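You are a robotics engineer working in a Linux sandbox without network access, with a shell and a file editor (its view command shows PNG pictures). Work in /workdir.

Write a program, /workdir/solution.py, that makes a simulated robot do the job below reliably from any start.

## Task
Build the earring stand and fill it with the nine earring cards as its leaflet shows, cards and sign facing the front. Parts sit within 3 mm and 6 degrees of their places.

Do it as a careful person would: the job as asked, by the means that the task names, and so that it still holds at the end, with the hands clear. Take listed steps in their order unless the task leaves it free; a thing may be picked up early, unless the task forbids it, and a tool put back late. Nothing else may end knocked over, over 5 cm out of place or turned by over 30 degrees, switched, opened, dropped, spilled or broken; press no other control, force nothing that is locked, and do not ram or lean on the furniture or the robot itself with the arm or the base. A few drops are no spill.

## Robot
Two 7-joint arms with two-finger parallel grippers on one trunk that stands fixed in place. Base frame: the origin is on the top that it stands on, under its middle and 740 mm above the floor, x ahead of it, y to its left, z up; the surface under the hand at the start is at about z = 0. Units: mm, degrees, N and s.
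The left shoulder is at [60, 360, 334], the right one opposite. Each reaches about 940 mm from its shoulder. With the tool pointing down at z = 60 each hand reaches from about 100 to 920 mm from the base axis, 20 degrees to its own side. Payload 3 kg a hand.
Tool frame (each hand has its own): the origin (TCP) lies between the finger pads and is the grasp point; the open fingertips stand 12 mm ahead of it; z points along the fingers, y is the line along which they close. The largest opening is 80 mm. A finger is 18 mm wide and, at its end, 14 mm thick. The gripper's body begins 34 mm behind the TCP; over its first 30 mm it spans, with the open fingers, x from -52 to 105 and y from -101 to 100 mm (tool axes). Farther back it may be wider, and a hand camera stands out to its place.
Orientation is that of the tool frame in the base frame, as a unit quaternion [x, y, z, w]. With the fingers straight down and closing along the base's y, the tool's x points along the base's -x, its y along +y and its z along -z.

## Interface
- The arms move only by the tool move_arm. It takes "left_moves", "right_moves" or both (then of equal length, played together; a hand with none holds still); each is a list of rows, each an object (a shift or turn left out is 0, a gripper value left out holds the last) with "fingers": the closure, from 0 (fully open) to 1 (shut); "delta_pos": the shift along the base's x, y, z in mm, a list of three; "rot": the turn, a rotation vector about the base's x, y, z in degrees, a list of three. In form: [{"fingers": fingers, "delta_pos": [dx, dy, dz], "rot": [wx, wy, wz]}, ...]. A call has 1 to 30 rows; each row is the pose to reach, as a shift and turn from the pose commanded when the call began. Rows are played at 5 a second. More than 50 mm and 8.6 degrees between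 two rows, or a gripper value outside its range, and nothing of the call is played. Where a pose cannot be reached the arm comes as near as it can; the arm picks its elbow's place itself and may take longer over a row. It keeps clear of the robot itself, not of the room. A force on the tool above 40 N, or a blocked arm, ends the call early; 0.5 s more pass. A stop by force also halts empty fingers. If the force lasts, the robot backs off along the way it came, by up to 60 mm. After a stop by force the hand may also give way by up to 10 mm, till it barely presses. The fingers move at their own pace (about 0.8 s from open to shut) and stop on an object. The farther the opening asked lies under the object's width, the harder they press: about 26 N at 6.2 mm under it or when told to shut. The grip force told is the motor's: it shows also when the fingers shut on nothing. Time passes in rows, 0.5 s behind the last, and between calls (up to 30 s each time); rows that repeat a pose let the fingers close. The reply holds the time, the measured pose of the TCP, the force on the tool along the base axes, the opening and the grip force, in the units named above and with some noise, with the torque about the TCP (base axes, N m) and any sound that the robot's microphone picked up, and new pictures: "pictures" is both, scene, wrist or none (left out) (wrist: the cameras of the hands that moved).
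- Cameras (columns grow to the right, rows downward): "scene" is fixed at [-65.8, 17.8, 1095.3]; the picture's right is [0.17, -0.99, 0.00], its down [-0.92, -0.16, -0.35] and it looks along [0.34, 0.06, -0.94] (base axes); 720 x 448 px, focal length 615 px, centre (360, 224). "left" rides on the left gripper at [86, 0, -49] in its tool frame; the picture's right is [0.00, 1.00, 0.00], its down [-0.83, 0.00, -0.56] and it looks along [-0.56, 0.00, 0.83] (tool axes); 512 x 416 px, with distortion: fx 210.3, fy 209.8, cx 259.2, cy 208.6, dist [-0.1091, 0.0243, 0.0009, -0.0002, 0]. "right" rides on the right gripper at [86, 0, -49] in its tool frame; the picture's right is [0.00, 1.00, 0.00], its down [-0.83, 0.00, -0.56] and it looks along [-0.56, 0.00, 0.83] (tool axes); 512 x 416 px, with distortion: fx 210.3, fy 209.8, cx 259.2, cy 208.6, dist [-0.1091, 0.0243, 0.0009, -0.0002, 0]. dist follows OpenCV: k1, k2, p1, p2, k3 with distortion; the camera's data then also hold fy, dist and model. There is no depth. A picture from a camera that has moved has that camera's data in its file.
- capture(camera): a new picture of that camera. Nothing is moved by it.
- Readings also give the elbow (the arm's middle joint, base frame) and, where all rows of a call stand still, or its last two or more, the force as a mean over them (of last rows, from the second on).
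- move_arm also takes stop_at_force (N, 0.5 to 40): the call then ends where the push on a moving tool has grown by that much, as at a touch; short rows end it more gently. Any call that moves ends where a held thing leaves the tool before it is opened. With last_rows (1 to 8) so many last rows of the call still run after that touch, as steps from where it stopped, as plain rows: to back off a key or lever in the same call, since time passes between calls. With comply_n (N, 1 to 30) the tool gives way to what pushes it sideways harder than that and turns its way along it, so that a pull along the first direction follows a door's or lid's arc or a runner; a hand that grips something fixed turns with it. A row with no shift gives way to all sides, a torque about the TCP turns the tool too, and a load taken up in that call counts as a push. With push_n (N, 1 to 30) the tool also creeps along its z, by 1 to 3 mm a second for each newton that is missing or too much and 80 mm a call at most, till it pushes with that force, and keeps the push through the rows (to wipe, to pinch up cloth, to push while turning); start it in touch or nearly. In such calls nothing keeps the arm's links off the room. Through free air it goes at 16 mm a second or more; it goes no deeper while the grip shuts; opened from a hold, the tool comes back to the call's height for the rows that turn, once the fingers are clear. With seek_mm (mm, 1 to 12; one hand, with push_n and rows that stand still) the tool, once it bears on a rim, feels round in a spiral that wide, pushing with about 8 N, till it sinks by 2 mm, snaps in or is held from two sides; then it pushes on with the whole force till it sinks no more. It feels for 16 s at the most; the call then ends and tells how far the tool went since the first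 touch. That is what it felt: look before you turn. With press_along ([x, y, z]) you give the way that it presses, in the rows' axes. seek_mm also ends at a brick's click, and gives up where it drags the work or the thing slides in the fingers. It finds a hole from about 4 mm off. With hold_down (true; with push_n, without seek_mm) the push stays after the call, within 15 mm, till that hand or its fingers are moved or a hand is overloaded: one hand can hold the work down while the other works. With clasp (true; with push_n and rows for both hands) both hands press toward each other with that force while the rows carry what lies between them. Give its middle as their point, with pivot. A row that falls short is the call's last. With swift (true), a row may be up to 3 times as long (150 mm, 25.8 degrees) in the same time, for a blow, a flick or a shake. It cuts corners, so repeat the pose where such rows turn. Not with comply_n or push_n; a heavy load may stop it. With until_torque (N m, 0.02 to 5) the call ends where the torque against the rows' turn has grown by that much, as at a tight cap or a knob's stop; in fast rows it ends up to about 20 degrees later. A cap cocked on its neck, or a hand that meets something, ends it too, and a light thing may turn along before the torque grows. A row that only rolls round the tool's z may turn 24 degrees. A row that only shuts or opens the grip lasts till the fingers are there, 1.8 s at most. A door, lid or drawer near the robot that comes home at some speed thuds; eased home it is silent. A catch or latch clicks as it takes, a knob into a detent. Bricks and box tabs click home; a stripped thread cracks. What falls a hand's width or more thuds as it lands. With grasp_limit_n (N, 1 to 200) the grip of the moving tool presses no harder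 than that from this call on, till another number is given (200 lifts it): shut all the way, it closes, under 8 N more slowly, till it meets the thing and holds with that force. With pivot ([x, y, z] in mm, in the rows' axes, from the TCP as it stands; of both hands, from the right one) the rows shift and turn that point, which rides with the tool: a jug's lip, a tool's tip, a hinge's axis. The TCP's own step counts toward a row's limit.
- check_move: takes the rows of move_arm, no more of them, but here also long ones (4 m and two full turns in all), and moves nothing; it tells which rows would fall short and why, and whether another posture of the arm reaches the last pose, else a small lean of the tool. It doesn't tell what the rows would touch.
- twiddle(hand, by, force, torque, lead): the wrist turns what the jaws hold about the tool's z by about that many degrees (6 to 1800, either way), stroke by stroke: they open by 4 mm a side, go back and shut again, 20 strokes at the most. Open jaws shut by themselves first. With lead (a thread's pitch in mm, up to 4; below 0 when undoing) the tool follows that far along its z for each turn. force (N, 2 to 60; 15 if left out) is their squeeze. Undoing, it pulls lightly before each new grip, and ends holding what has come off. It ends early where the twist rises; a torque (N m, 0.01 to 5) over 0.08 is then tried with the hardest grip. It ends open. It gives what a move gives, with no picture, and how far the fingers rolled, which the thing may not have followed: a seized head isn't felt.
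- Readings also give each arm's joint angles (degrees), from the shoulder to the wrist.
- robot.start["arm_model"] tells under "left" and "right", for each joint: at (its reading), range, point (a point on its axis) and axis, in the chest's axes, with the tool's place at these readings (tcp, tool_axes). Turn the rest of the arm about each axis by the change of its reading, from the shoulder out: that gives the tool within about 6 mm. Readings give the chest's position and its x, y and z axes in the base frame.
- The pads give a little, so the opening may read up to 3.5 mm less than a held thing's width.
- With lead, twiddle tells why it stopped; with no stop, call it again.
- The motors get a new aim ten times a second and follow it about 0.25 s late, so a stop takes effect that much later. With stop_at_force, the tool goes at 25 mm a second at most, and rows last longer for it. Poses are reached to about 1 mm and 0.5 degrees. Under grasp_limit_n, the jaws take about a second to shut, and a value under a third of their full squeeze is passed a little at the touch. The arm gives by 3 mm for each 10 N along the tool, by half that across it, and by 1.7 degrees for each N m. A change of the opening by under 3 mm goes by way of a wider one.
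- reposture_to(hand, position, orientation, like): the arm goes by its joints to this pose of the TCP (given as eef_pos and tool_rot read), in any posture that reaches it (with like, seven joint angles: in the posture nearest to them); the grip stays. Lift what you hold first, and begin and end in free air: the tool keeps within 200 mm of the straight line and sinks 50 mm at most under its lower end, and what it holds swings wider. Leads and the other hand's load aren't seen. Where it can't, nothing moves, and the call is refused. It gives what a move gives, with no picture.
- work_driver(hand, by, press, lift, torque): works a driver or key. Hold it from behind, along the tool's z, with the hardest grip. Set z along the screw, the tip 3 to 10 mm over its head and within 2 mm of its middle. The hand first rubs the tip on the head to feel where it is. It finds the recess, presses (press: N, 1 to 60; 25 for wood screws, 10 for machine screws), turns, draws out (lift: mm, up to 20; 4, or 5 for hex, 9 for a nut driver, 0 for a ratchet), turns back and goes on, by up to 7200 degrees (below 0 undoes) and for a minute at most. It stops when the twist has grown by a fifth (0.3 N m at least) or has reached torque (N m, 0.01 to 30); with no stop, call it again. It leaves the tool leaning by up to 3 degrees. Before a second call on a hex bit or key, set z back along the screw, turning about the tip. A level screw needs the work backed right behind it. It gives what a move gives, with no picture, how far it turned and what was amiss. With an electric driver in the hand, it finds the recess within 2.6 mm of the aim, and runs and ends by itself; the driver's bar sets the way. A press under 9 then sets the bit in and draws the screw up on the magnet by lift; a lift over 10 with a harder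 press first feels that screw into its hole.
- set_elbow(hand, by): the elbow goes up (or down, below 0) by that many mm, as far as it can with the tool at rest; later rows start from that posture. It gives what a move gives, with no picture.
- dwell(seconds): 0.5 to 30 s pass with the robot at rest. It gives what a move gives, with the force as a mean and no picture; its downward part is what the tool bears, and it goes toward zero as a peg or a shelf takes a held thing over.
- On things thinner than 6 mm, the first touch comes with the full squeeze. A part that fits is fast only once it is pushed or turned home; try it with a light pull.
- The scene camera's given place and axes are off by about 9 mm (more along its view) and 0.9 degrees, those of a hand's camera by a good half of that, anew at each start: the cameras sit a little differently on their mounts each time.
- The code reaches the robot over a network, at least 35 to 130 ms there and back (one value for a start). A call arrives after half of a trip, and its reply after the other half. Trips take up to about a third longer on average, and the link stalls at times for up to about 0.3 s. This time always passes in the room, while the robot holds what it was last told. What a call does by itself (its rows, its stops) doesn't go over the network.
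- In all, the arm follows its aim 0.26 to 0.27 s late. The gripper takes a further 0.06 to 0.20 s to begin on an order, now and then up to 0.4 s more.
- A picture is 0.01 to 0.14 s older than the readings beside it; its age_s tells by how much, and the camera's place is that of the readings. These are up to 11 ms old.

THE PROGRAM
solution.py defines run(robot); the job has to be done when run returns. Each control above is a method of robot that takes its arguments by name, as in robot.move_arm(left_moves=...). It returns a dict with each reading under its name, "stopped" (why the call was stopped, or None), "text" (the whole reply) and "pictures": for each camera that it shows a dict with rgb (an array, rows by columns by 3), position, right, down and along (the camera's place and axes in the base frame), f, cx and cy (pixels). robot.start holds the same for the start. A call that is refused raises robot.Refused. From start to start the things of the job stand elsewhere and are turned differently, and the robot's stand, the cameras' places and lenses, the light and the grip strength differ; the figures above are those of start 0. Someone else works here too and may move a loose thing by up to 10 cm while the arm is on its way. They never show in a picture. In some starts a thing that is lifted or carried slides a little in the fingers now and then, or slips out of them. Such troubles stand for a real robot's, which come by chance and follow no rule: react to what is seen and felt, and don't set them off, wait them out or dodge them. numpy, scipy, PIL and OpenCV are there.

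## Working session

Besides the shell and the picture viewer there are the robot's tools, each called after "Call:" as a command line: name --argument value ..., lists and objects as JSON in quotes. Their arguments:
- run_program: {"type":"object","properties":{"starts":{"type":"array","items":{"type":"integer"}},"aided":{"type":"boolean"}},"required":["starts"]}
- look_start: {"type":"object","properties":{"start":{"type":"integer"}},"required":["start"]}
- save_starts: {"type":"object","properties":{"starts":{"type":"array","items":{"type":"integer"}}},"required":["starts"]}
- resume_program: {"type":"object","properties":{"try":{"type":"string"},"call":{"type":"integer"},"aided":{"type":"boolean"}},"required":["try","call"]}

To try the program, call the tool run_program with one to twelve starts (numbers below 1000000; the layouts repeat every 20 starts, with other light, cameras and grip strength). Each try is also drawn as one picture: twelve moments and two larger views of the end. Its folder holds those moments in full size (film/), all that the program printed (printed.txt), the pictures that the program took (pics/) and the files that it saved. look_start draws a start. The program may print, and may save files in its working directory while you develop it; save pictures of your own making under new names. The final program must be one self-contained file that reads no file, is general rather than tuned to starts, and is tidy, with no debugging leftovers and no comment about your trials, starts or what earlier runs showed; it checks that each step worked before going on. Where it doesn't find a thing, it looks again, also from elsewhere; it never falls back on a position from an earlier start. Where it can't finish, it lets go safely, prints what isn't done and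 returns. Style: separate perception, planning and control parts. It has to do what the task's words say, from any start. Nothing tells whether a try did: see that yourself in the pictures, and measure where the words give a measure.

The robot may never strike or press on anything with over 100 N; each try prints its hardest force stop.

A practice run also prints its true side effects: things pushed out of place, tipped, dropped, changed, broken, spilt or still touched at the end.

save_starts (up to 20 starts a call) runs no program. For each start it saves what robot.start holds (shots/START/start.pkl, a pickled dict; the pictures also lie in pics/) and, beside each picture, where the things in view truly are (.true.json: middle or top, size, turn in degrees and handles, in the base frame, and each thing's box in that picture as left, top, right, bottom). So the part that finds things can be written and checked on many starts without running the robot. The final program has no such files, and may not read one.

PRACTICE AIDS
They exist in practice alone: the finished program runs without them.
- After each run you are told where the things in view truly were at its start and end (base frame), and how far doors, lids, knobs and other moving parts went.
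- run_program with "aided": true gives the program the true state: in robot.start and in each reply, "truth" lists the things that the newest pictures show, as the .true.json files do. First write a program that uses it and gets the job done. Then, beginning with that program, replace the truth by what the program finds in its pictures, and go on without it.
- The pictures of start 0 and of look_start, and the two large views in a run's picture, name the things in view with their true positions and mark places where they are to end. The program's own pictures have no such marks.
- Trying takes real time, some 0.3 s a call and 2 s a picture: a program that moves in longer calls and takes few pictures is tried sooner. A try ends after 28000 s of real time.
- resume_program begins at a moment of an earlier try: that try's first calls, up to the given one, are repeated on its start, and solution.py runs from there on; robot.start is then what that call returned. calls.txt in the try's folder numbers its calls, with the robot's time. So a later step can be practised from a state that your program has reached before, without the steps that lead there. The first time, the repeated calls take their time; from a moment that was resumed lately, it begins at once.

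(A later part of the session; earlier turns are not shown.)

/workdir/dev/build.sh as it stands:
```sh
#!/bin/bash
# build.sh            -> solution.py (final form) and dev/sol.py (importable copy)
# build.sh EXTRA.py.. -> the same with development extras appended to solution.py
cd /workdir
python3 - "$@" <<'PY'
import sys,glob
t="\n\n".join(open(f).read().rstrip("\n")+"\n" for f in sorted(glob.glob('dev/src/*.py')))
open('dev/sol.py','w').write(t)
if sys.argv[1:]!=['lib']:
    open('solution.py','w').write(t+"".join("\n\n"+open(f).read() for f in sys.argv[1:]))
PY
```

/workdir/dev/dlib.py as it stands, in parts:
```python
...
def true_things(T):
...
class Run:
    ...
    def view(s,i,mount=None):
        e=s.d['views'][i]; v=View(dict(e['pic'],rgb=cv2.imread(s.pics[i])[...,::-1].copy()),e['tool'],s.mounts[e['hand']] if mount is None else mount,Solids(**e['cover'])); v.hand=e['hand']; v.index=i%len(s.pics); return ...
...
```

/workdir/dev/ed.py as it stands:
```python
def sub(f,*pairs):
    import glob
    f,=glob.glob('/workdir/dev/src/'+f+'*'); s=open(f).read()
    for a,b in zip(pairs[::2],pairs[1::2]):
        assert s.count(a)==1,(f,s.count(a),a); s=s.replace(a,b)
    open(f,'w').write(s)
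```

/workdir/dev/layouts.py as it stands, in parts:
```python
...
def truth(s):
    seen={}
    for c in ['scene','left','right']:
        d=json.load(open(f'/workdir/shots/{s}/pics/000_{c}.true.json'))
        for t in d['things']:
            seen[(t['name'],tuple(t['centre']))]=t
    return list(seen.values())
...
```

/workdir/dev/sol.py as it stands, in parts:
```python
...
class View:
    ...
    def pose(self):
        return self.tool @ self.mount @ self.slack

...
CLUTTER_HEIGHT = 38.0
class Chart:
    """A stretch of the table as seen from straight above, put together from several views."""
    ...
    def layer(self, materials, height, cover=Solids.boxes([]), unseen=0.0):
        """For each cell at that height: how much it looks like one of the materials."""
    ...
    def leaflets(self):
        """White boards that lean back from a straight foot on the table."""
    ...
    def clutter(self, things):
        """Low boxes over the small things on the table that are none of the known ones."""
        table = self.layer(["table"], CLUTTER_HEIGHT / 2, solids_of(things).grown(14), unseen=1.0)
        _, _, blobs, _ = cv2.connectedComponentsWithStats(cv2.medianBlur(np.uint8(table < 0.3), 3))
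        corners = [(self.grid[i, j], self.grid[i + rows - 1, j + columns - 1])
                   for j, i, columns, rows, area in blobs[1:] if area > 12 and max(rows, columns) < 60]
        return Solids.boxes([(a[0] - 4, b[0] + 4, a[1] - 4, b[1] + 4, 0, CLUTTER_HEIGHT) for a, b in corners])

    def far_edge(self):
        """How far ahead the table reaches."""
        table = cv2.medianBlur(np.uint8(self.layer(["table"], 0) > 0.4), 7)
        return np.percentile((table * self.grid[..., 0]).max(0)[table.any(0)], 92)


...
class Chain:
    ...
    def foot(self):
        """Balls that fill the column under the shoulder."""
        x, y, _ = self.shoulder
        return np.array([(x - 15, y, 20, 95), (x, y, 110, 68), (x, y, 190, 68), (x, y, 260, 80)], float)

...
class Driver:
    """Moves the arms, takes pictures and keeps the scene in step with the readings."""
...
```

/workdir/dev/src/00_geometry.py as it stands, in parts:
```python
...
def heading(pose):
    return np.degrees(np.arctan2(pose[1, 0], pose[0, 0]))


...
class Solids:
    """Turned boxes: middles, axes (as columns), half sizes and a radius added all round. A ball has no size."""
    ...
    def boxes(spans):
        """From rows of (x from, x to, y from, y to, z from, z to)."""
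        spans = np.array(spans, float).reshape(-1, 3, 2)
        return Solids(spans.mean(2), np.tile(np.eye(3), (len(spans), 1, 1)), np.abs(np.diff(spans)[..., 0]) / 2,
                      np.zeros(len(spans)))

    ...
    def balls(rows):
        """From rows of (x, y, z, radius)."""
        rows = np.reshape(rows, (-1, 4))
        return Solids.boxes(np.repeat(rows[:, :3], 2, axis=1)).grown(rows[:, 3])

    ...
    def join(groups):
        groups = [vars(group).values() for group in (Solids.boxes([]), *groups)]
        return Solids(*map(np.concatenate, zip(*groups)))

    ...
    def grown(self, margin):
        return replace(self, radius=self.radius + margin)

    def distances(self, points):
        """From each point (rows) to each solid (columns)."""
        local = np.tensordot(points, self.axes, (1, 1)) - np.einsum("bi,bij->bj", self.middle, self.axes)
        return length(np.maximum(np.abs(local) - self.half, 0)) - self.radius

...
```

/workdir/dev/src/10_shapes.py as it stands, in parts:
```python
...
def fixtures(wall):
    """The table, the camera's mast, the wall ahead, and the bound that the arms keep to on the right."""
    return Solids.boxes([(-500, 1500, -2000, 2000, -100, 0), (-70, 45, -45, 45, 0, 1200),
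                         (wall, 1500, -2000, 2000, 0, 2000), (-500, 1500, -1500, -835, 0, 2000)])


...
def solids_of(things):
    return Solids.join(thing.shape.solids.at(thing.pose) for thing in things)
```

```bash
cd /workdir; cat dev/ed.py dev/t5.py dev/layouts.py dev/py; dev/py - <<'E'
from ed import sub
sub('22','''        return Solids.boxes([(a[0] - 4, b[0] + 4, a[1] - 4, b[1] + 4, 0, CLUTTER_HEIGHT) for a, b in corners])
''','''        return Solids.boxes([(a[0] - 4, b[0] + 4, a[1] - 4, b[1] + 4, 0, CLUTTER_HEIGHT) for a, b in corners
                             if known.distances([(a + b) / 2]).min() > 30])
''','''        table = self.layer(["table"], CLUTTER_HEIGHT / 2, solids_of(things).grown(14), unseen=1.0)
''','''        table = self.layer(["table"], CLUTTER_HEIGHT / 2, known.grown(14), unseen=1.0)
''','def clutter(self, things)','def clutter(self, known)')
sub('50','chart.clutter(scene.things)])','chart.clutter(known)])','''        scene.fixtures = Solids.join([fixtures(chart.far_edge() - 5)''','''        known = Solids.join([solids_of(scene.things), *(Solids.balls(arm.chain.foot()) for arm in scene.arms.values())])
        scene.fixtures = Solids.join([fixtures(chart.far_edge() - 5)''')
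E
dev/build.sh lib; cat > dev/t6.py <<'E'
from dlib import *
runs=['12_0','12_1','11_2']+[f'12_{s}' for s in range(3,10)]+[f'13_{s}' for s in (10,12,13,14,15,16,17,18)]+['11_19']
class R: pass
for n in runs:
    r=Run(n); rb=R(); rb.start=r.d['start']; sc=Driver(rb).scene
    V=[r.view(i) for i in range(min(10,len(r.pics)))]
    ch=Chart(V); T=[t for t in r.things if t.name!='leaflet']+ch.leaflets()
    known=Solids.join([solids_of(T),*(Solids.balls(a.chain.foot()) for a in sc.arms.values())])
    c=ch.clutter(known)
    print(n,'leaf',[(t.pose[:2,3].round().tolist(),round(heading(t.pose))) for t in T if t.name=='leaflet'],[(m[:2].round().tolist(),h[:2].round().tolist()) for m,h in zip(c.middle,c.half)])
    print('     true',[(t['name'][:12],np.round(t['centre'][:2]).tolist()) for t in truth(r.startno) if not true_things([t])])
E
dev/py dev/t6.py 2>&1 | sed 's/\.0//g'| cut -c1-330
```

```text
def sub(f,*pairs):
    import glob
    f,=glob.glob('/workdir/dev/src/'+f+'*'); s=open(f).read()
    for a,b in zip(pairs[::2],pairs[1::2]):
        assert s.count(a)==1,(f,s.count(a),a); s=s.replace(a,b)
    open(f,'w').write(s)
from dlib import *
class R: pass
for n in('11_2','13_13'):
  r=Run(n); rb=R(); rb.start=r.d['start']; d=Driver(rb); sc=d.scene; sc.fixtures=fixtures(739); base=r.things[0]; sc.things=r.things
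  print([(t.name,t.pose[:2,3].round()) for t in r.things if t.shape in(CHEEK,POST)])
  p=leaflet_places()[1]
  for t in [t for t in r.things if t.shape is CHEEK]:
   for a in sc.arms.values():
    q=Reacher(sc,a,t)
    for L in(60,30):
     sol.LIFT=L; o=[]
     for g in HANDLING[CHEEK].grasps[:22]:
        f=q.reach(fetching_way(t,g),g.opening)
        if f:
            dl=q.deliveries(p.goal(base),g); o.append('%+d/%d:%.0f,%s'%(np.degrees(np.arcsin(g.pose[0,2])),g.pose[1,1],f.cost,'%.0f'%dl[0].cost if dl else '-'))
     print(t.pose[:2,3].round(),a.hand[0],L,' '.join(o))
import json,pickle,numpy as np
def truth(s):
    seen={}
    for c in ['scene','left','right']:
        d=json.load(open(f'/workdir/shots/{s}/pics/000_{c}.true.json'))
        for t in d['things']:
            seen[(t['name'],tuple(t['centre']))]=t
    return list(seen.values())
if __name__=='__main__':
  for s in range(20):
    T=truth(s); d=pickle.load(open(f'shots/{s}/start.pkl','rb'))
    g=lambda n:[(int(t['centre'][0]),int(t['centre'][1]),int(t['yaw'])) for t in T if n in t['name']]
    print(s,'cheek',g('cheek'),'rail',g('rail'),'sign',g('earring sign'))
    print('    pink',g('pink'),'nyellow',len(g('yellow')),'ndaisy',len(g('daisy')),'tilt',set(t['tilt'] for t in T if 'card' in t['name']), 'z',set(t['foot_top_z'][0] for t in T))
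    print('    L',d['left_eef_pos'],d['left_tool_rot'],'R',d['right_eef_pos'],'cam',d['pictures']['scene']['position'],d['pictures']['scene']['f'], d['arm_model']['left']['point'][0],d['arm_model']['right']['point'][0],d['chest position'])
    p=d['pictures']['left'];print('    ',{k:v for k,v in p.items() if k in('f','fy','cx','cy','dist','along')}, np.round(np.array(p['position'])-d['left_eef_pos'],1))
#!/bin/bash
export PYTHONPATH=$PYTHONPATH:/workdir/dev OMP_NUM_THREADS=1 OPENBLAS_NUM_THREADS=1
exec python3 "$@"
12_0 leaf [([528, -607], 0), ([510, 335], 2)] [([273, -716], [22, 24]), ([273, -482], [16, 18]), ([274, -784], [14, 19]), ([276, -415], [13, 13]), ([332, -598], [56, 61]), ([314, -850], [18, 25]), ([345, -786], [22, 26]), ([344, -715], [14, 16]), ([344, -412], [18, 19]), ([345, -486], [10, 14]), ([414, -786], [19, 26]), ([414, -
     true []
12_1 leaf [([528, -757], 0), ([519, 125], 2)] [([80, -664], [24, 70]), ([274, -866], [24, 30]), ([272, -637], [18, 19]), ([276, -934], [16, 25]), ([276, -565], [16, 10]), ([333, -745], [55, 61]), ([315, -986], [16, 18]), ([345, -936], [22, 32]), ([345, -865], [16, 22]), ([344, -565], [18, 16]), ([345, -636], [10, 14]), ([416, -9
     true []
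11_2 leaf [([528, -247], 0), ([507, 677], 4)] [([81, 638], [25, 19]), ([274, -366], [20, 24]), ([273, -134], [16, 18]), ([276, -434], [13, 14]), ([276, -66], [13, 12]), ([332, -247], [56, 61]), ([314, -499], [18, 16]), ([346, -433], [20, 22]), ([344, -62], [18, 18]), ([346, -366], [12, 18]), ([345, -136], [10, 13]), ([414, -433]
     true []
12_3 leaf [([528, -604], 0), ([516, 335], -6)] [([273, -716], [25, 24]), ([272, -484], [18, 19]), ([274, -786], [14, 18]), ([276, -415], [13, 13]), ([332, -596], [56, 62]), ([314, -852], [18, 26]), ([345, -786], [22, 26]), ([344, -414], [18, 20]), ([345, -715], [13, 16]), ([345, -486], [10, 14]), ([416, -786], [20, 26]), ([414, 
     true []
12_4 leaf [([528, -757], 0), ([513, 182], -2)] [([273, -866], [22, 30]), ([273, -637], [16, 19]), ([276, -934], [16, 25]), ([274, -565], [14, 10]), ([333, -744], [55, 62]), ([315, -986], [16, 18]), ([345, -936], [22, 32]), ([345, -865], [16, 22]), ([344, -565], [18, 16]), ([345, -636], [10, 14]), ([416, -936], [20, 32]), ([414, 
     true []
12_5 leaf [([528, -757], 0), ([513, 155], 2)] [([274, -866], [24, 30]), ([272, -637], [18, 19]), ([276, -934], [16, 25]), ([274, -566], [14, 8]), ([333, -744], [55, 62]), ([315, -986], [16, 18]), ([345, -936], [22, 32]), ([344, -565], [18, 16]), ([346, -865], [14, 22]), ([345, -636], [10, 14]), ([414, -936], [22, 32]), ([414, -6
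     true []
12_6 leaf [([528, -655], 0), ([486, 284], 0)] [([82, 56], [8, 10]), ([274, -766], [24, 25]), ([272, -534], [18, 18]), ([276, -834], [16, 20]), ([274, -466], [14, 13]), ([333, -648], [55, 62]), ([314, -901], [18, 28]), ([345, -835], [22, 28]), ([345, -764], [16, 18]), ([344, -462], [18, 18]), ([345, -535], [10, 13]), ([414, -835]
     true []
12_7 leaf [([528, -655], 0), ([507, 194], -4)] [([274, -768], [20, 20]), ([274, -535], [14, 19]), ([276, -468], [13, 12]), ([276, -836], [10, 14]), ([330, -649], [55, 61]), ([315, -902], [16, 24]), ([346, -838], [20, 25]), ([344, -464], [18, 18]), ([346, -768], [12, 12]), ([345, -535], [7, 13]), ([414, -836], [22, 24]), ([414, -
     true []
12_8 leaf [([528, -706], 0), ([507, 104], -2)] [([273, -817], [25, 28]), ([272, -586], [18, 16]), ([276, -884], [16, 24]), ([274, -517], [14, 10]), ([333, -696], [55, 62]), ([314, -950], [18, 30]), ([345, -886], [22, 31]), ([345, -816], [16, 20]), ([344, -514], [18, 16]), ([345, -586], [10, 13]), ([414, -886], [19, 31]), ([414, 
     true []
12_9 leaf [([528, -757], 0), ([519, 74], 2)] [([68, -640], [12, 10]), ([274, -866], [24, 30]), ([272, -637], [18, 19]), ([276, -934], [16, 25]), ([274, -565], [14, 10]), ([333, -745], [55, 61]), ([315, -986], [16, 18]), ([345, -936], [22, 32]), ([345, -865], [16, 22]), ([344, -565], [18, 16]), ([344, -636], [12, 14]), ([414, -93
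     true []
13_10 leaf [([528, -706], 0), ([528, 221], 0)] [([272, -817], [24, 28]), ([272, -588], [18, 18]), ([274, -886], [14, 22]), ([274, -517], [14, 10]), ([332, -697], [56, 61]), ([314, -954], [18, 30]), ([344, -889], [20, 31]), ([344, -817], [14, 19]), ([344, -514], [18, 16]), ([345, -586], [10, 13]), ([412, -886], [20, 31]), ([414, 
     true []
13_12 leaf [([531, -250], 0), ([522, 653], -2)] [([274, -366], [20, 18]), ([274, -136], [14, 19]), ([276, -64], [13, 10]), ([276, -436], [10, 13]), ([332, -247], [54, 61]), ([316, -498], [14, 18]), ([346, -434], [20, 20]), ([345, -64], [16, 16]), ([346, -364], [12, 10]), ([346, -134], [8, 14]), ([416, -434], [20, 20]), ([416, -1
     true []
13_13 leaf [([528, -757], 0), ([522, 194], 2)] [([273, -866], [22, 30]), ([272, -637], [18, 19]), ([278, -934], [14, 25]), ([274, -566], [14, 8]), ([333, -744], [55, 62]), ([315, -986], [16, 18]), ([345, -937], [22, 34]), ([344, -565], [18, 16]), ([346, -865], [14, 22]), ([345, -637], [10, 13]), ([416, -936], [20, 32]), ([414, -
     true []
13_14 leaf [([528, -349], 0), ([513, 419], 6)] [([274, -464], [20, 20]), ([273, -236], [16, 18]), ([274, -535], [14, 13]), ([274, -166], [14, 10]), ([333, -346], [55, 61]), ([314, -601], [18, 16]), ([345, -535], [22, 19]), ([344, -164], [18, 14]), ([345, -466], [13, 13]), ([346, -235], [8, 13]), ([414, -534], [19, 18]), ([416, -
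     true []
13_15 leaf [([528, -352], 0), ([513, 575], 0)] [([273, -464], [22, 20]), ([273, -236], [16, 18]), ([274, -536], [14, 12]), ([276, -166], [13, 10]), ([333, -348], [55, 62]), ([314, -601], [18, 16]), ([345, -535], [22, 19]), ([344, -166], [18, 16]), ([346, -466], [12, 13]), ([345, -235], [10, 13]), ([414, -535], [19, 19]), ([414, 
     true []
13_16 leaf [([528, -658], 0), ([522, 230], -2)] [([68, 611], [12, 13]), ([274, -766], [24, 25]), ([272, -534], [18, 18]), ([276, -835], [16, 22]), ([276, -466], [13, 13]), ([333, -648], [55, 62]), ([314, -901], [18, 28]), ([345, -836], [22, 30]), ([344, -462], [18, 18]), ([346, -764], [14, 18]), ([345, -535], [10, 13]), ([416, -
     true []
13_17 leaf [([528, -655], 0), ([516, 140], 2)] [([273, -766], [22, 25]), ([273, -534], [16, 18]), ([274, -834], [14, 20]), ([276, -464], [13, 12]), ([332, -648], [56, 62]), ([314, -901], [18, 28]), ([344, -835], [20, 28]), ([344, -462], [18, 18]), ([345, -764], [13, 18]), ([345, -535], [10, 13]), ([414, -835], [19, 28]), ([414, 
     true []
13_18 leaf [([528, -706], 0), ([522, 200], 2)] [([272, -817], [24, 28]), ([272, -586], [18, 19]), ([274, -884], [14, 24]), ([274, -517], [14, 10]), ([332, -696], [56, 62]), ([314, -952], [18, 31]), ([344, -886], [20, 31]), ([344, -814], [14, 19]), ([344, -514], [18, 16]), ([345, -586], [10, 13]), ([414, -886], [22, 31]), ([414, 
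     true []
11_19 leaf [([528, -757], 0), ([510, 176], -6)] [([272, -866], [24, 30]), ([272, -637], [18, 19]), ([276, -936], [13, 24]), ([274, -566], [14, 8]), ([332, -745], [56, 61]), ([315, -986], [16, 18]), ([345, -937], [22, 34]), ([344, -565], [18, 16]), ([345, -864], [13, 20]), ([345, -636], [10, 12]), ([416, -934], [20, 34]), ([414, 
     true []
```

```bash
cd /workdir; dev/build.sh dev/x_debug.py dev/x_job.py dev/x_tmp.py
```

```text
(no output)
```

Call:
run_program --starts '[1,3,4,6,9,11]' --aided true

```text
start 1: the program crashed; ended at 320 s after 176 calls; force stops 0; side effects: none; picture: runs/016_start1/film.png
truly, at the start (base frame, mm): stepped cheek middle [324.0, -238.0, 66.0], turned -100.0 degrees; sign post middle [422.0, -255.0, 112.0], turned -100.0 degrees; stepped cheek middle [316.0, -281.0, 66.0], turned -100.0 degrees; sign post middle [415.0, -298.0, 112.0], turned -100.0 degrees; slotted rail middle [381.0, -353.0, 10.0], turned 2.0 degrees; slotted rail middle [375.0, -408.0, 10.0], turned -9.0 degrees; slotted rail middle [319.0, -500.0, 10.0], turned -6.0 degrees; earring sign middle [420.0, 164.0, 18.0], turned 113.0 degrees; pink drop earring card middle [220.0, 181.0, 38.0], turned -92.0 degrees; daisy earring card middle [222.0, 240.0, 38.0], turned -92.0 degrees; pink drop earring card middle [265.0, 179.0, 38.0], turned -92.0 degrees; daisy earring card middle [267.0, 238.0, 38.0], turned -92.0 degrees; yellow hoop earring card middle [218.0, 122.0, 38.0], turned -92.0 degrees; daisy earring card middle [312.0, 237.0, 38.0], turned -92.0 degrees; yellow hoop earring card middle [263.0, 121.0, 38.0], turned -92.0 degrees; pink drop earring card middle [310.0, 178.0, 38.0], turned -92.0 degrees
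truly, at the end (base frame, mm): stepped cheek middle [322.0, 27.0, 66.0], turned -90.0 degrees; sign post middle [422.0, -255.0, 112.0], turned -100.0 degrees; stepped cheek middle [322.0, -167.0, 66.0], turned -90.0 degrees; sign post middle [415.0, -298.0, 112.0], turned -100.0 degrees; slotted rail middle [380.0, -353.0, 10.0], turned 2.0 degrees; slotted rail middle [274.0, -70.0, 55.0], turned 90.0 degrees; slotted rail middle [322.0, -69.0, 89.0], turned 90.0 degrees; pink drop earring card middle [220.0, 181.0, 38.0], turned -92.0 degrees; daisy earring card middle [222.0, 240.0, 38.0], turned -92.0 degrees; yellow hoop earring card middle [218.0, 122.0, 38.0], turned -92.0 degrees; yellow hoop earring card middle [263.0, 121.0, 38.0], turned -92.0 degrees; yellow hoop earring card middle [308.0, 119.0, 38.0], turned -92.0 degrees; parts block middle [343.0, -263.0, 13.0], turned -100.0 degrees; white petal log middle [345.0, -565.0, 18.0], turned -10.0 degrees; black filler log middle [415.0, -565.0, 18.0], turned -150.0 degrees; black filler log middle [275.0, -565.0, 18.0], turned -80.0 degrees
Traceback (most recent call last):
  File "solution.py", line 1766, in brun
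    try: s.fill(p)
         ~~~~~~^^^
  File "solution.py", line 1729, in g
    try: return f(*a,**k)
                ~^^^^^^^^
  File "solution.py", line 1642, in fill
    arm = self.fetch(self.spare_parts(place), place)
  File "solution.py", line 1729, in g
    try: return f(*a,**k)
                ~^^^^^^^^
  File "solution.py", line 1573, in fetch
    driver.glide(arm, hover, pace=6)
    ~~~~~~~~~~~~^^^^^^^^^^^^^^^^^^^^
  File "solution.py", line 1711, in g
    r=f(*a,**k); show(r,*a,**k); return r
  File "solution.py", line 1358, in glide
    self.check_loads()
    ~~~~~~~~~~~~~~~~^^
  File "solution.py", line 1308, in check_loads
    raise Slipped(part)
<run_path>.Slipped: the rail slipped out of the fingers

During handling of the above exception, another exception occurred:

Traceback (most recent call last):
  File "solution.py", line 1716, in run
    try: main(r)
         ~~~~^^^
  File "solution.py", line 1660, in run
    Builder(driver, survey).run()
    ~~~~~~~~~~~~~~~~~~~~~~~~~~~^^
  File "solution.py", line 1769, in brun
    for a in s.scene.arms.values(): a.booked=(); s.driver.rise(a,260)
                                                 ~~~~~~~~~~~~~^^^^^^^
  File "solution.py", line 1394, in rise
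    self.glide(arm, goal)
    ~~~~~~~~~~^^^^^^^^^^^
  File "solution.py", line 1711, in g
    r=f(*a,**k); show(r,*a,**k); return r
  File "solution.py", line 1360, in glide
    raise Trouble(f"the {arm.hand} hand did not get through")
<run_path>.Trouble: the left hand did not get through

start 3: the program crashed; ended at 139 s after 82 calls; force stops 0; side effects: none; picture: runs/016_start3/film.png
truly, at the start (base frame, mm): stepped cheek middle [325.0, -94.0, 66.0], turned -86.0 degrees; sign post middle [425.0, -88.0, 112.0], turned -86.0 degrees; stepped cheek middle [328.0, -138.0, 66.0], turned -86.0 degrees; sign post middle [428.0, -132.0, 112.0], turned -86.0 degrees; slotted rail middle [242.0, -202.0, 10.0], turned 4.0 degrees; slotted rail middle [316.0, -250.0, 10.0], turned 0.0 degrees; slotted rail middle [312.0, -334.0, 10.0], turned -17.0 degrees; earring sign middle [448.0, 297.0, 18.0], turned -102.0 degrees; pink drop earring card middle [251.0, 337.0, 38.0], turned -102.0 degrees; daisy earring card middle [263.0, 395.0, 38.0], turned -102.0 degrees; pink drop earring card middle [295.0, 328.0, 38.0], turned -102.0 degrees; daisy earring card middle [307.0, 385.0, 38.0], turned -102.0 degrees; yellow hoop earring card middle [239.0, 279.0, 38.0], turned -102.0 degrees; daisy earring card middle [351.0, 376.0, 38.0], turned -102.0 degrees; yellow hoop earring card middle [283.0, 270.0, 38.0], turned -102.0 degrees; pink drop earring card middle [339.0, 319.0, 38.0], turned -102.0 degrees
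truly, at the end (base frame, mm): stepped cheek middle [322.0, 177.0, 66.0], turned -90.0 degrees; sign post middle [425.0, -88.0, 112.0], turned -86.0 degrees; stepped cheek middle [328.0, -138.0, 66.0], turned -86.0 degrees; sign post middle [428.0, -132.0, 112.0], turned -86.0 degrees; slotted rail middle [242.0, -202.0, 10.0], turned 4.0 degrees; slotted rail middle [316.0, -250.0, 10.0], turned 0.0 degrees; slotted rail middle [312.0, -334.0, 10.0], turned -17.0 degrees; earring sign middle [448.0, 297.0, 18.0], turned -102.0 degrees; pink drop earring card middle [251.0, 337.0, 38.0], turned -102.0 degrees; daisy earring card middle [263.0, 395.0, 38.0], turned -102.0 degrees; pink drop earring card middle [295.0, 328.0, 38.0], turned -102.0 degrees; daisy earring card middle [307.0, 385.0, 38.0], turned -102.0 degrees; yellow hoop earring card middle [239.0, 279.0, 38.0], turned -102.0 degrees; daisy earring card middle [351.0, 376.0, 38.0], turned -102.0 degrees; yellow hoop earring card middle [283.0, 270.0, 38.0], turned -102.0 degrees; pink drop earring card middle [339.0, 319.0, 38.0], turned -102.0 degrees
the right arm finds no way aside
the right arm finds no way aside
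the right arm finds no way aside
Traceback (most recent call last):
  File "solution.py", line 1716, in run
    try: main(r)
         ~~~~^^^
  File "solution.py", line 1660, in run
    Builder(driver, survey).run()
    ~~~~~~~~~~~~~~~~~~~~~~~~~~~^^
  File "solution.py", line 1766, in brun
    try: s.fill(p)
         ~~~~~~^^^
  File "solution.py", line 1729, in g
    try: return f(*a,**k)
                ~^^^^^^^^
  File "solution.py", line 1649, in fill
    raise Trouble("no part")
<run_path>.Trouble: no part

start 4: the program crashed; ended at 594 s after 338 calls; force stops 0; side effects: ds card11 is still touched; picture: runs/016_start4/film.png
truly, at the start (base frame, mm): stepped cheek middle [361.0, -244.0, 66.0], turned -96.0 degrees; sign post middle [460.0, -254.0, 112.0], turned -96.0 degrees; stepped cheek middle [356.0, -288.0, 66.0], turned -96.0 degrees; sign post middle [456.0, -298.0, 112.0], turned -96.0 degrees; slotted rail middle [363.0, -353.0, 10.0], turned 4.0 degrees; slotted rail middle [355.0, -396.0, 10.0], turned 0.0 degrees; slotted rail middle [269.0, -477.0, 10.0], turned 9.0 degrees; earring sign middle [418.0, 157.0, 18.0], turned -83.0 degrees; pink drop earring card middle [181.0, 209.0, 38.0], turned -113.0 degrees; daisy earring card middle [204.0, 264.0, 38.0], turned -113.0 degrees; pink drop earring card middle [222.0, 192.0, 38.0], turned -113.0 degrees; daisy earring card middle [245.0, 246.0, 38.0], turned -113.0 degrees; yellow hoop earring card middle [158.0, 155.0, 38.0], turned -113.0 degrees; daisy earring card middle [287.0, 228.0, 38.0], turned -113.0 degrees; yellow hoop earring card middle [199.0, 138.0, 38.0], turned -113.0 degrees; pink drop earring card middle [264.0, 174.0, 38.0], turned -113.0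 degrees
truly, at the end (base frame, mm): stepped cheek middle [322.0, 27.0, 66.0], turned -90.0 degrees; sign post middle [460.0, -254.0, 112.0], turned -96.0 degrees; stepped cheek middle [322.0, -167.0, 66.0], turned -90.0 degrees; sign post middle [456.0, -298.0, 112.0], turned -96.0 degrees; slotted rail middle [321.0, -70.0, 89.0], turned 90.0 degrees; slotted rail middle [274.0, -70.0, 55.0], turned 90.0 degrees; slotted rail middle [368.0, -70.0, 123.0], turned 90.0 degrees; earring sign middle [418.0, 157.0, 18.0], turned -83.0 degrees; pink drop earring card middle [181.0, 209.0, 38.0], turned -113.0 degrees; pink drop earring card middle [222.0, 192.0, 38.0], turned -113.0 degrees; yellow hoop earring card middle [323.0, -68.0, 149.0], turned -90.0 degrees; daisy earring card middle [318.0, -11.0, 121.0], turned -90.0 degrees; yellow hoop earring card middle [364.0, -128.0, 155.0], turned -90.0 degrees; pink drop earring card middle [364.0, -70.0, 155.0], turned -90.0 degrees; yellow hoop earring card middle [364.0, -11.0, 155.0], turned -90.0 degrees; earring stand base middle [330.0, -70.0, 13.0], turned -90.0 degrees
the left arm finds no way aside
Traceback (most recent call last):
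  File "solution.py", line 1327, in travel
    reply = self.read(self.robot.reposture_to(
                      ~~~~~~~~~~~~~~~~~~~~~~~^
  File "solution.py", line 1685, in f
    try: rep=getattr(s.r,k)(**kw)
             ~~~~~~~~~~~~~~^^^^^^
Refused: it found no way there; nothing moved

During handling of the above exception, another exception occurred:

Traceback (most recent call last):
  File "solution.py", line 1716, in run
    try: main(r)
         ~~~~^^^
  File "solution.py", line 1660, in run
    Builder(driver, survey).run()
    ~~~~~~~~~~~~~~~~~~~~~~~~~~~^^
  File "solution.py", line 1766, in brun
    try: s.fill(p)
         ~~~~~~^^^
  File "solution.py", line 1729, in g
    try: return f(*a,**k)
                ~^^^^^^^^
  File "solution.py", line 1648, in fill
    return self.deliver(arm, place)
           ~~~~~~~~~~~~^^^^^^^^^^^^
  File "solution.py", line 1729, in g
    try: return f(*a,**k)
                ~^^^^^^^^
  File "solution.py", line 1625, in deliver
    other = self.watch(arm, place)
  File "solution.py", line 1585, in watch
    view = self.driver.look_at(self.scene.partner(arm), *sights, subjects=[arm.load])
  File "solution.py", line 1711, in g
    r=f(*a,**k); show(r,*a,**k); return r
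  File "solution.py", line 1405, in look_at
    if self.travel(arm, joints):
       ~~~~~~~~~~~^^^^^^^^^^^^^
  File "solution.py", line 1333, in travel
    self.glide(arm, tool, pace=8)
    ~~~~~~~~~~^^^^^^^^^^^^^^^^^^^
  File "solution.py", line 1711, in g
    r=f(*a,**k); show(r,*a,**k); return r
  File "solution.py", line 1360, in glide
    raise Trouble(f"the {arm.hand} hand did not get through")
<run_path>.Trouble: the left hand did not get through

start 6: the program crashed; ended at 176 s after 97 calls; force stops 0; side effects: none; picture: runs/016_start6/film.png
truly, at the start (base frame, mm): stepped cheek middle [299.0, -186.0, 66.0], turned -59.0 degrees; sign post middle [385.0, -135.0, 112.0], turned -59.0 degrees; stepped cheek middle [322.0, -224.0, 66.0], turned -59.0 degrees; sign post middle [407.0, -173.0, 112.0], turned -59.0 degrees; slotted rail middle [338.0, -410.0, 10.0], turned 179.0 degrees; slotted rail middle [494.0, -202.0, 10.0], turned 103.0 degrees; slotted rail middle [267.0, -341.0, 10.0], turned -9.0 degrees; earring sign middle [456.0, 217.0, 18.0], turned -91.0 degrees; pink drop earring card middle [298.0, 301.0, 38.0], turned -86.0 degrees; daisy earring card middle [294.0, 360.0, 38.0], turned -86.0 degrees; pink drop earring card middle [343.0, 304.0, 38.0], turned -86.0 degrees; daisy earring card middle [339.0, 363.0, 38.0], turned -86.0 degrees; yellow hoop earring card middle [302.0, 242.0, 38.0], turned -86.0 degrees; daisy earring card middle [384.0, 366.0, 38.0], turned -86.0 degrees; yellow hoop earring card middle [347.0, 245.0, 38.0], turned -86.0 degrees; pink drop earring card middle [388.0, 307.0, 38.0], turned -86.0 degrees
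truly, at the end (base frame, mm): sign post middle [385.0, -135.0, 112.0], turned -59.0 degrees; stepped cheek middle [217.0, -165.0, 18.0], turned 121.0 degrees; sign post middle [407.0, -173.0, 112.0], turned -59.0 degrees; slotted rail middle [338.0, -410.0, 10.0], turned 179.0 degrees; slotted rail middle [494.0, -202.0, 10.0], turned 103.0 degrees; slotted rail middle [267.0, -341.0, 10.0], turned -9.0 degrees; parts block middle [331.0, -193.0, 13.0], turned -59.0 degrees; white petal log middle [345.0, -465.0, 18.0], turned -10.0 degrees; black filler log middle [275.0, -465.0, 18.0], turned -80.0 degrees; black filler log middle [415.0, -465.0, 18.0], turned -150.0 degrees; earring stand base middle [330.0, 30.0, 13.0], turned -90.0 degrees; black filler log middle [345.0, -535.0, 18.0], turned -15.0 degrees; white petal log middle [275.0, -535.0, 18.0], turned 70.0 degrees; white petal log middle [415.0, -535.0, 18.0], turned -50.0 degrees
Traceback (most recent call last):
  File "solution.py", line 1766, in brun
    try: s.fill(p)
         ~~~~~~^^^
  File "solution.py", line 1729, in g
    try: return f(*a,**k)
                ~^^^^^^^^
  File "solution.py", line 1648, in fill
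    return self.deliver(arm, place)
           ~~~~~~~~~~~~^^^^^^^^^^^^
  File "solution.py", line 1729, in g
    try: return f(*a,**k)
                ~^^^^^^^^
  File "solution.py", line 1622, in deliver
    if not reach or not driver.travel(arm, reach.postures[0]):
                        ~~~~~~~~~~~~~^^^^^^^^^^^^^^^^^^^^^^^^
  File "solution.py", line 1336, in travel
    self.check_loads()
    ~~~~~~~~~~~~~~~~^^
  File "solution.py", line 1308, in check_loads
    raise Slipped(part)
<run_path>.Slipped: the cheek slipped out of the fingers

During handling of the above exception, another exception occurred:

Traceback (most recent call last):
  File "solution.py", line 1716, in run
    try: main(r)
         ~~~~^^^
  File "solution.py", line 1660, in run
    Builder(driver, survey).run()
    ~~~~~~~~~~~~~~~~~~~~~~~~~~~^^
  File "solution.py", line 1769, in brun
    for a in s.scene.arms.values(): a.booked=(); s.driver.rise(a,260)
                                                 ~~~~~~~~~~~~~^^^^^^^
  File "solution.py", line 1394, in rise
    self.glide(arm, goal)
    ~~~~~~~~~~^^^^^^^^^^^
  File "solution.py", line 1711, in g
    r=f(*a,**k); show(r,*a,**k); return r
  File "solution.py", line 1360, in glide
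    raise Trouble(f"the {arm.hand} hand did not get through")
<run_path>.Trouble: the left hand did not get through

start 9: the program crashed; ended at 195 s after 124 calls; force stops 0; side effects: ds cheek0 is still touched; picture: runs/016_start9/film.png
truly, at the start (base frame, mm): stepped cheek middle [301.0, -247.0, 66.0], turned -91.0 degrees; sign post middle [401.0, -248.0, 112.0], turned -91.0 degrees; stepped cheek middle [300.0, -291.0, 66.0], turned -91.0 degrees; sign post middle [400.0, -292.0, 112.0], turned -91.0 degrees; slotted rail middle [295.0, -345.0, 10.0], turned -6.0 degrees; slotted rail middle [355.0, -396.0, 10.0], turned 0.0 degrees; slotted rail middle [326.0, -478.0, 10.0], turned -23.0 degrees; earring sign middle [433.0, 207.0, 18.0], turned 115.0 degrees; pink drop earring card middle [196.0, 205.0, 38.0], turned -97.0 degrees; daisy earring card middle [203.0, 263.0, 38.0], turned -97.0 degrees; pink drop earring card middle [240.0, 199.0, 38.0], turned -97.0 degrees; daisy earring card middle [247.0, 258.0, 38.0], turned -97.0 degrees; yellow hoop earring card middle [189.0, 146.0, 38.0], turned -97.0 degrees; daisy earring card middle [292.0, 253.0, 38.0], turned -97.0 degrees; yellow hoop earring card middle [234.0, 141.0, 38.0], turned -97.0 degrees; pink drop earring card middle [285.0, 194.0, 38.0], turned -97.0 degrees
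truly, at the end (base frame, mm): stepped cheek middle [338.0, -166.0, 96.0], turned 90.0 degrees; sign post middle [401.0, -248.0, 112.0], turned -91.0 degrees; stepped cheek middle [300.0, -291.0, 66.0], turned -91.0 degrees; sign post middle [400.0, -292.0, 112.0], turned -91.0 degrees; slotted rail middle [295.0, -345.0, 10.0], turned -6.0 degrees; slotted rail middle [355.0, -396.0, 10.0], turned 0.0 degrees; slotted rail middle [326.0, -478.0, 10.0], turned -23.0 degrees; earring sign middle [433.0, 207.0, 18.0], turned 115.0 degrees; pink drop earring card middle [196.0, 205.0, 38.0], turned -97.0 degrees; daisy earring card middle [203.0, 263.0, 38.0], turned -97.0 degrees; pink drop earring card middle [240.0, 199.0, 38.0], turned -97.0 degrees; daisy earring card middle [247.0, 258.0, 38.0], turned -97.0 degrees; yellow hoop earring card middle [189.0, 146.0, 38.0], turned -97.0 degrees; daisy earring card middle [292.0, 253.0, 38.0], turned -97.0 degrees; yellow hoop earring card middle [234.0, 141.0, 38.0], turned -97.0 degrees; pink drop earring card middle [285.0, 194.0, 38.0], turned -97.0 degrees
Traceback (most recent call last):
  File "solution.py", line 1716, in run
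    try: main(r)
         ~~~~^^^
  File "solution.py", line 1660, in run
    Builder(driver, survey).run()
    ~~~~~~~~~~~~~~~~~~~~~~~~~~~^^
  File "solution.py", line 1766, in brun
    try: s.fill(p)
         ~~~~~~^^^
  File "solution.py", line 1729, in g
    try: return f(*a,**k)
                ~^^^^^^^^
  File "solution.py", line 1648, in fill
    return self.deliver(arm, place)
           ~~~~~~~~~~~~^^^^^^^^^^^^
  File "solution.py", line 1729, in g
    try: return f(*a,**k)
                ~^^^^^^^^
  File "solution.py", line 1629, in deliver
    self.insert(arm, place, lookers)
    ~~~~~~~~~~~^^^^^^^^^^^^^^^^^^^^^
  File "solution.py", line 1617, in insert
    raise Trouble(f"the {place.name} does not go in")
<run_path>.Trouble: the left cheek does not go in

start 11: the program crashed; ended at 254 s after 141 calls; force stops 0; side effects: none; picture: runs/016_start11/film.png
truly, at the start (base frame, mm): stepped cheek middle [188.0, -125.0, 66.0], turned -81.0 degrees; sign post middle [287.0, -109.0, 112.0], turned -81.0 degrees; stepped cheek middle [195.0, -168.0, 66.0], turned -81.0 degrees; sign post middle [294.0, -153.0, 112.0], turned -81.0 degrees; slotted rail middle [540.0, 16.0, 10.0], turned 65.0 degrees; slotted rail middle [494.0, -152.0, 10.0], turned 175.0 degrees; slotted rail middle [443.0, -222.0, 10.0], turned 1.0 degrees; earring sign middle [410.0, 325.0, 18.0], turned -90.0 degrees; pink drop earring card middle [248.0, 371.0, 38.0], turned -105.0 degrees; daisy earring card middle [264.0, 428.0, 38.0], turned -105.0 degrees; pink drop earring card middle [291.0, 360.0, 38.0], turned -105.0 degrees; daisy earring card middle [307.0, 416.0, 38.0], turned -105.0 degrees; yellow hoop earring card middle [232.0, 315.0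, 38.0], turned -105.0 degrees; daisy earring card middle [350.0, 405.0, 38.0], turned -105.0 degrees; yellow hoop earring card middle [276.0, 303.0, 38.0], turned -105.0 degrees; pink drop earring card middle [335.0, 348.0, 38.0], turned -105.0 degrees
truly, at the end (base frame, mm): stepped cheek middle [272.0, 177.0, 66.0], turned -90.0 degrees; sign post middle [287.0, -109.0, 112.0], turned -81.0 degrees; stepped cheek middle [195.0, -168.0, 66.0], turned -81.0 degrees; sign post middle [294.0, -153.0, 112.0], turned -81.0 degrees; slotted rail middle [540.0, 16.0, 10.0], turned 65.0 degrees; slotted rail middle [494.0, -152.0, 10.0], turned 175.0 degrees; slotted rail middle [443.0, -222.0, 10.0], turned 1.0 degrees; earring sign middle [410.0, 325.0, 18.0], turned -90.0 degrees; pink drop earring card middle [248.0, 371.0, 38.0], turned -105.0 degrees; daisy earring card middle [264.0, 428.0, 38.0], turned -105.0 degrees; pink drop earring card middle [291.0, 360.0, 38.0], turned -105.0 degrees; daisy earring card middle [307.0, 416.0, 38.0], turned -105.0 degrees; yellow hoop earring card middle [232.0, 315.0, 38.0], turned -105.0 degrees; daisy earring card middle [350.0, 405.0, 38.0], turned -105.0 degrees; yellow hoop earring card middle [276.0, 303.0, 38.0], turned -105.0 degrees; pink drop earring card middle [335.0, 348.0, 38.0], turned -105.0 degrees
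the right hand did not get through
the right hand did not get through
the right hand did not get through
Traceback (most recent call last):
  File "solution.py", line 1716, in run
    try: main(r)
         ~~~~^^^
  File "solution.py", line 1660, in run
    Builder(driver, survey).run()
    ~~~~~~~~~~~~~~~~~~~~~~~~~~~^^
  File "solution.py", line 1766, in brun
    try: s.fill(p)
         ~~~~~~^^^
  File "solution.py", line 1729, in g
    try: return f(*a,**k)
                ~^^^^^^^^
  File "solution.py", line 1649, in fill
    raise Trouble("no part")
<run_path>.Trouble: no part
```

```bash
cd /workdir; for s in 1 3 4 6 9 11; do echo "=== $s"; grep -E "REFUSED|STOPPED|TEXT|NOROUTE|NOVIEW|TROUBLE|SLIP|END|MARK survey" runs/016_start$s/dbg.txt | cut -c1-260; done
```

```text
=== 1
MARK survey [np.float64(0.0), None] clutter 15
 NOROUTE [-38. -40. -1. 122. -1. 98. -29.] [150.0, 45.0, -44.0, 112.0, -30.0, 79.0, -127.0] snap 3
 NOROUTE [-38. -40. -1. 122. -1. 98. -29.] [-18.0, -74.0, 114.0, 112.0, 4.0, 74.0, -149.0] snap 4
 NOROUTE [48. 2. 3. 149. -15. 42. -27.] [-49.0, 13.0, 31.0, 162.0, -101.0, 4.0, -101.0] snap 7
 NOROUTE [48. 2. 3. 149. -15. 42. -27.] [-68.0, 12.0, 50.0, 159.0, -120.0, 4.0, -81.0] snap 8
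 NOROUTE [48. 2. 3. 149. -15. 42. -27.] [-49.0, 13.0, 31.0, 162.0, -101.0, 4.0, 79.0] snap 9
 NOROUTE [48. 2. 3. 149. -15. 42. -27.] [-17.0, 12.0, 31.0, 168.0, 52.0, -10.0, -41.0] snap 10
STOPPED 175 move_arm stopped in row 8 (left hand): the held thing left the tool; the commanded pose is now the measured one
TROUBLE in fetch the rail slipped out of the fingers snap 11
SLIP at [379.38 -353.25 32.1 ]
TEXT 176 move_arm left hand out of reach, approached as far as the arm can: row 10 (row 10: the arm would meet the other arm; short by 10.0 mm and 0.0 degrees)
END cpu 25 s, 37 views, 176 calls, t 320
=== 3
REFUSED 21 reposture_to it found no way there; nothing moved left [74.3, -42.0, -7.5, 165.8, -35.3, 55.3, -44.0] [68.9, -86.4, -1.1, 162.5, -18.5, 76.6, -147.0]
MARK survey [np.float64(0.9709716702412678), None] clutter 14
 NOROUTE [12. -15. 56. 163. -12. -10. -31.] [-40.0, -40.0, 0.0, 122.0, 0.0, 98.0, -30.0] snap 2
TROUBLE in fetch the right arm finds no way aside snap 3
 NOROUTE [12. -15. 56. 163. -12. -10. -31.] [-40.0, -40.0, 0.0, 122.0, 0.0, 98.0, -30.0] snap 4
TROUBLE in fetch the right arm finds no way aside snap 5
 NOROUTE [12. -15. 56. 163. -12. -10. -31.] [-40.0, -40.0, 0.0, 122.0, 0.0, 98.0, -30.0] snap 6
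TROUBLE in fetch the right arm finds no way aside snap 7
TROUBLE in fill no part snap 8
END cpu 14 s, 21 views, 82 calls, t 139
=== 4
MARK survey [np.float64(0.9794859960317607), None] clutter 15
REFUSED 194 reposture_to it found no way there; nothing moved left [-84.9, 40.9, 57.1, 151.4, -55.3, -6.5, 45.2] [-74.1, 74.9, 59.5, 165.1, -64.6, -8.5, 47.0]
REFUSED 209 reposture_to it found no way there; nothing moved left [-73.8, 19.2, 66.6, 134.8, -7.0, 50.9, 11.7] [-61.5, -39.9, 16.5, 119.6, -4.4, 72.6, -14.2]
TROUBLE in fetch the left arm finds no way aside snap 6
 NOROUTE [-38. -40. -1. 122. -1. 98. -29.] [57.0, -4.0, 11.0, 156.0, -137.0, 44.0, -101.0] snap 9
REFUSED 332 reposture_to it found no way there; nothing moved left [-38.1, -40.0, -1.1, 122.0, -0.8, 98.0, -29.0] [8.4, -80.9, -39.8, 153.8, 74.6, 44.0, -26.2]
REFUSED 337 reposture_to it found no way there; nothing moved left [-63.8, 61.6, 75.6, 173.1, 158.0, 49.9, -100.7] [-51.9, 60.7, 60.2, 169.3, 146.9, 57.9, -97.0]
TEXT 338 move_arm left hand out of reach, approached as far as the arm can: row 6 (row 6: the arm would meet the robot's body; short by 3.0 mm and 0.0 degrees)
TROUBLE in deliver the left hand did not get through snap 12
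END cpu 45 s, 62 views, 338 calls, t 594
=== 6
MARK survey [np.float64(0.9394712650845453), None] clutter 15
TEXT 96 reposture_to heard: thud
TROUBLE in deliver the cheek slipped out of the fingers snap 2
SLIP at [322.47 -224.59 236.27]
STOPPED 97 move_arm stopped in row 2 (left hand): the held thing left the tool; the commanded pose is now the measured one
END cpu 15 s, 22 views, 97 calls, t 176
=== 9
MARK survey [np.float64(0.0), None] clutter 15
TROUBLE in deliver the left cheek does not go in snap 1
END cpu 18 s, 33 views, 124 calls, t 195
=== 11
REFUSED 24 reposture_to it found no way there; nothing moved left [84.4, -32.2, -14.5, 154.8, -29.2, 64.9, -52.2] [108.1, -74.7, -6.8, 137.5, -28.4, 110.0, -69.5]
MARK survey [np.float64(0.9437290339004363), None] clutter 15
REFUSED 90 reposture_to it found no way there; nothing moved left [5.8, 3.2, 61.6, 123.0, -41.0, 36.7, -34.3] [28.0, 28.4, 53.9, 124.9, -53.3, 51.1, -53.0]
TEXT 101 move_arm right hand out of reach, approached as far as the arm can: row 1 (row 1: the arm would meet the robot's body; short by 4.0 mm and 0.0 degrees)
TROUBLE in fetch the right hand did not get through snap 2
REFUSED 110 reposture_to it found no way there; nothing moved left [31.4, 33.2, 42.4, 103.8, -47.0, 45.3, -42.9] [16.7, 33.9, 67.7, 124.2, -58.5, 59.2, -51.0]
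TEXT 121 move_arm right hand out of reach, approached as far as the arm can: row 2 (row 2: the arm would meet the robot's body; short by 11.0 mm and 0.0 degrees)
TROUBLE in fetch the right hand did not get through snap 3
REFUSED 130 reposture_to it found no way there; nothing moved left [31.4, 33.0, 42.4, 104.0, -47.4, 45.1, -42.7] [16.7, 33.9, 67.6, 124.2, -58.4, 59.1, -51.0]
TEXT 141 move_arm right hand out of reach, approached as far as the arm can: row 2 (row 2: the arm would meet the robot's body; short by 13.0 mm and 0.0 degrees)
TROUBLE in fetch the right hand did not get through snap 4
TROUBLE in fill no part snap 5
END cpu 17 s, 24 views, 141 calls, t 254
```

```bash
cd /workdir; ls runs/016_start11; sed -n '85,103p' runs/016_start11/calls.txt | cut -c1-260; grep -n -E "plan|==" runs/016_start11/dbg.txt | cut -c1-220; grep -h REFUSED runs/01[0-6]*/dbg.txt | wc -l
```

```text
calls.txt
dbg.pkl
dbg.txt
film
film.png
pics
printed.txt
solution.py
85 146.9 s reposture_to
86 149.4 s reposture_to
87 150.8 s move_arm
88 153.7 s reposture_to
89 156.2 s reposture_to
90 158.6 s reposture_to
91 161.3 s move_arm
92 166.3 s reposture_to
93 168.6 s reposture_to
94 170.9 s reposture_to
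95 171.8 s reposture_to
96 173.2 s move_arm
97 173.3 s capture
98 174.7 s move_arm
99 175.5 s move_arm
100 177.1 s reposture_to
101 179.5 s reposture_to
102 181.8 s reposture_to
103 185.8 s reposture_to
40:== left cheek call 61 t 104.2 snap 0
41: plan cheek [187.8 -124.47 6. ] left grasp [32. 0. 107.] [0. 0. -1.] 0.0 cost 2.7 [70. 15. 1. 137. -1. 29. 81.]
54:== right cheek call 85 t 144.4 snap 1
56: plan cheek [194.6 -168.32 6. ] right grasp [-14. 0. 74.] [0.28 0. -0.96] 0.0 cost 7.1 [-25. -15. 79. 169. -130. -5. -3.]
62: plan cheek [194.6 -167.94 6. ] right grasp [-14. 0. 74.] [0.28 0. -0.96] 0.0 cost 6.5 [-25. -15. 79. 169. -130. -5. -3.]
68: plan cheek [194.72 -167.91 6. ] right grasp [-14. 0. 74.] [0.28 0. -0.96] 0.0 cost 6.5 [-25. -15. 79. 169. -130. -5. -3.]
39
```

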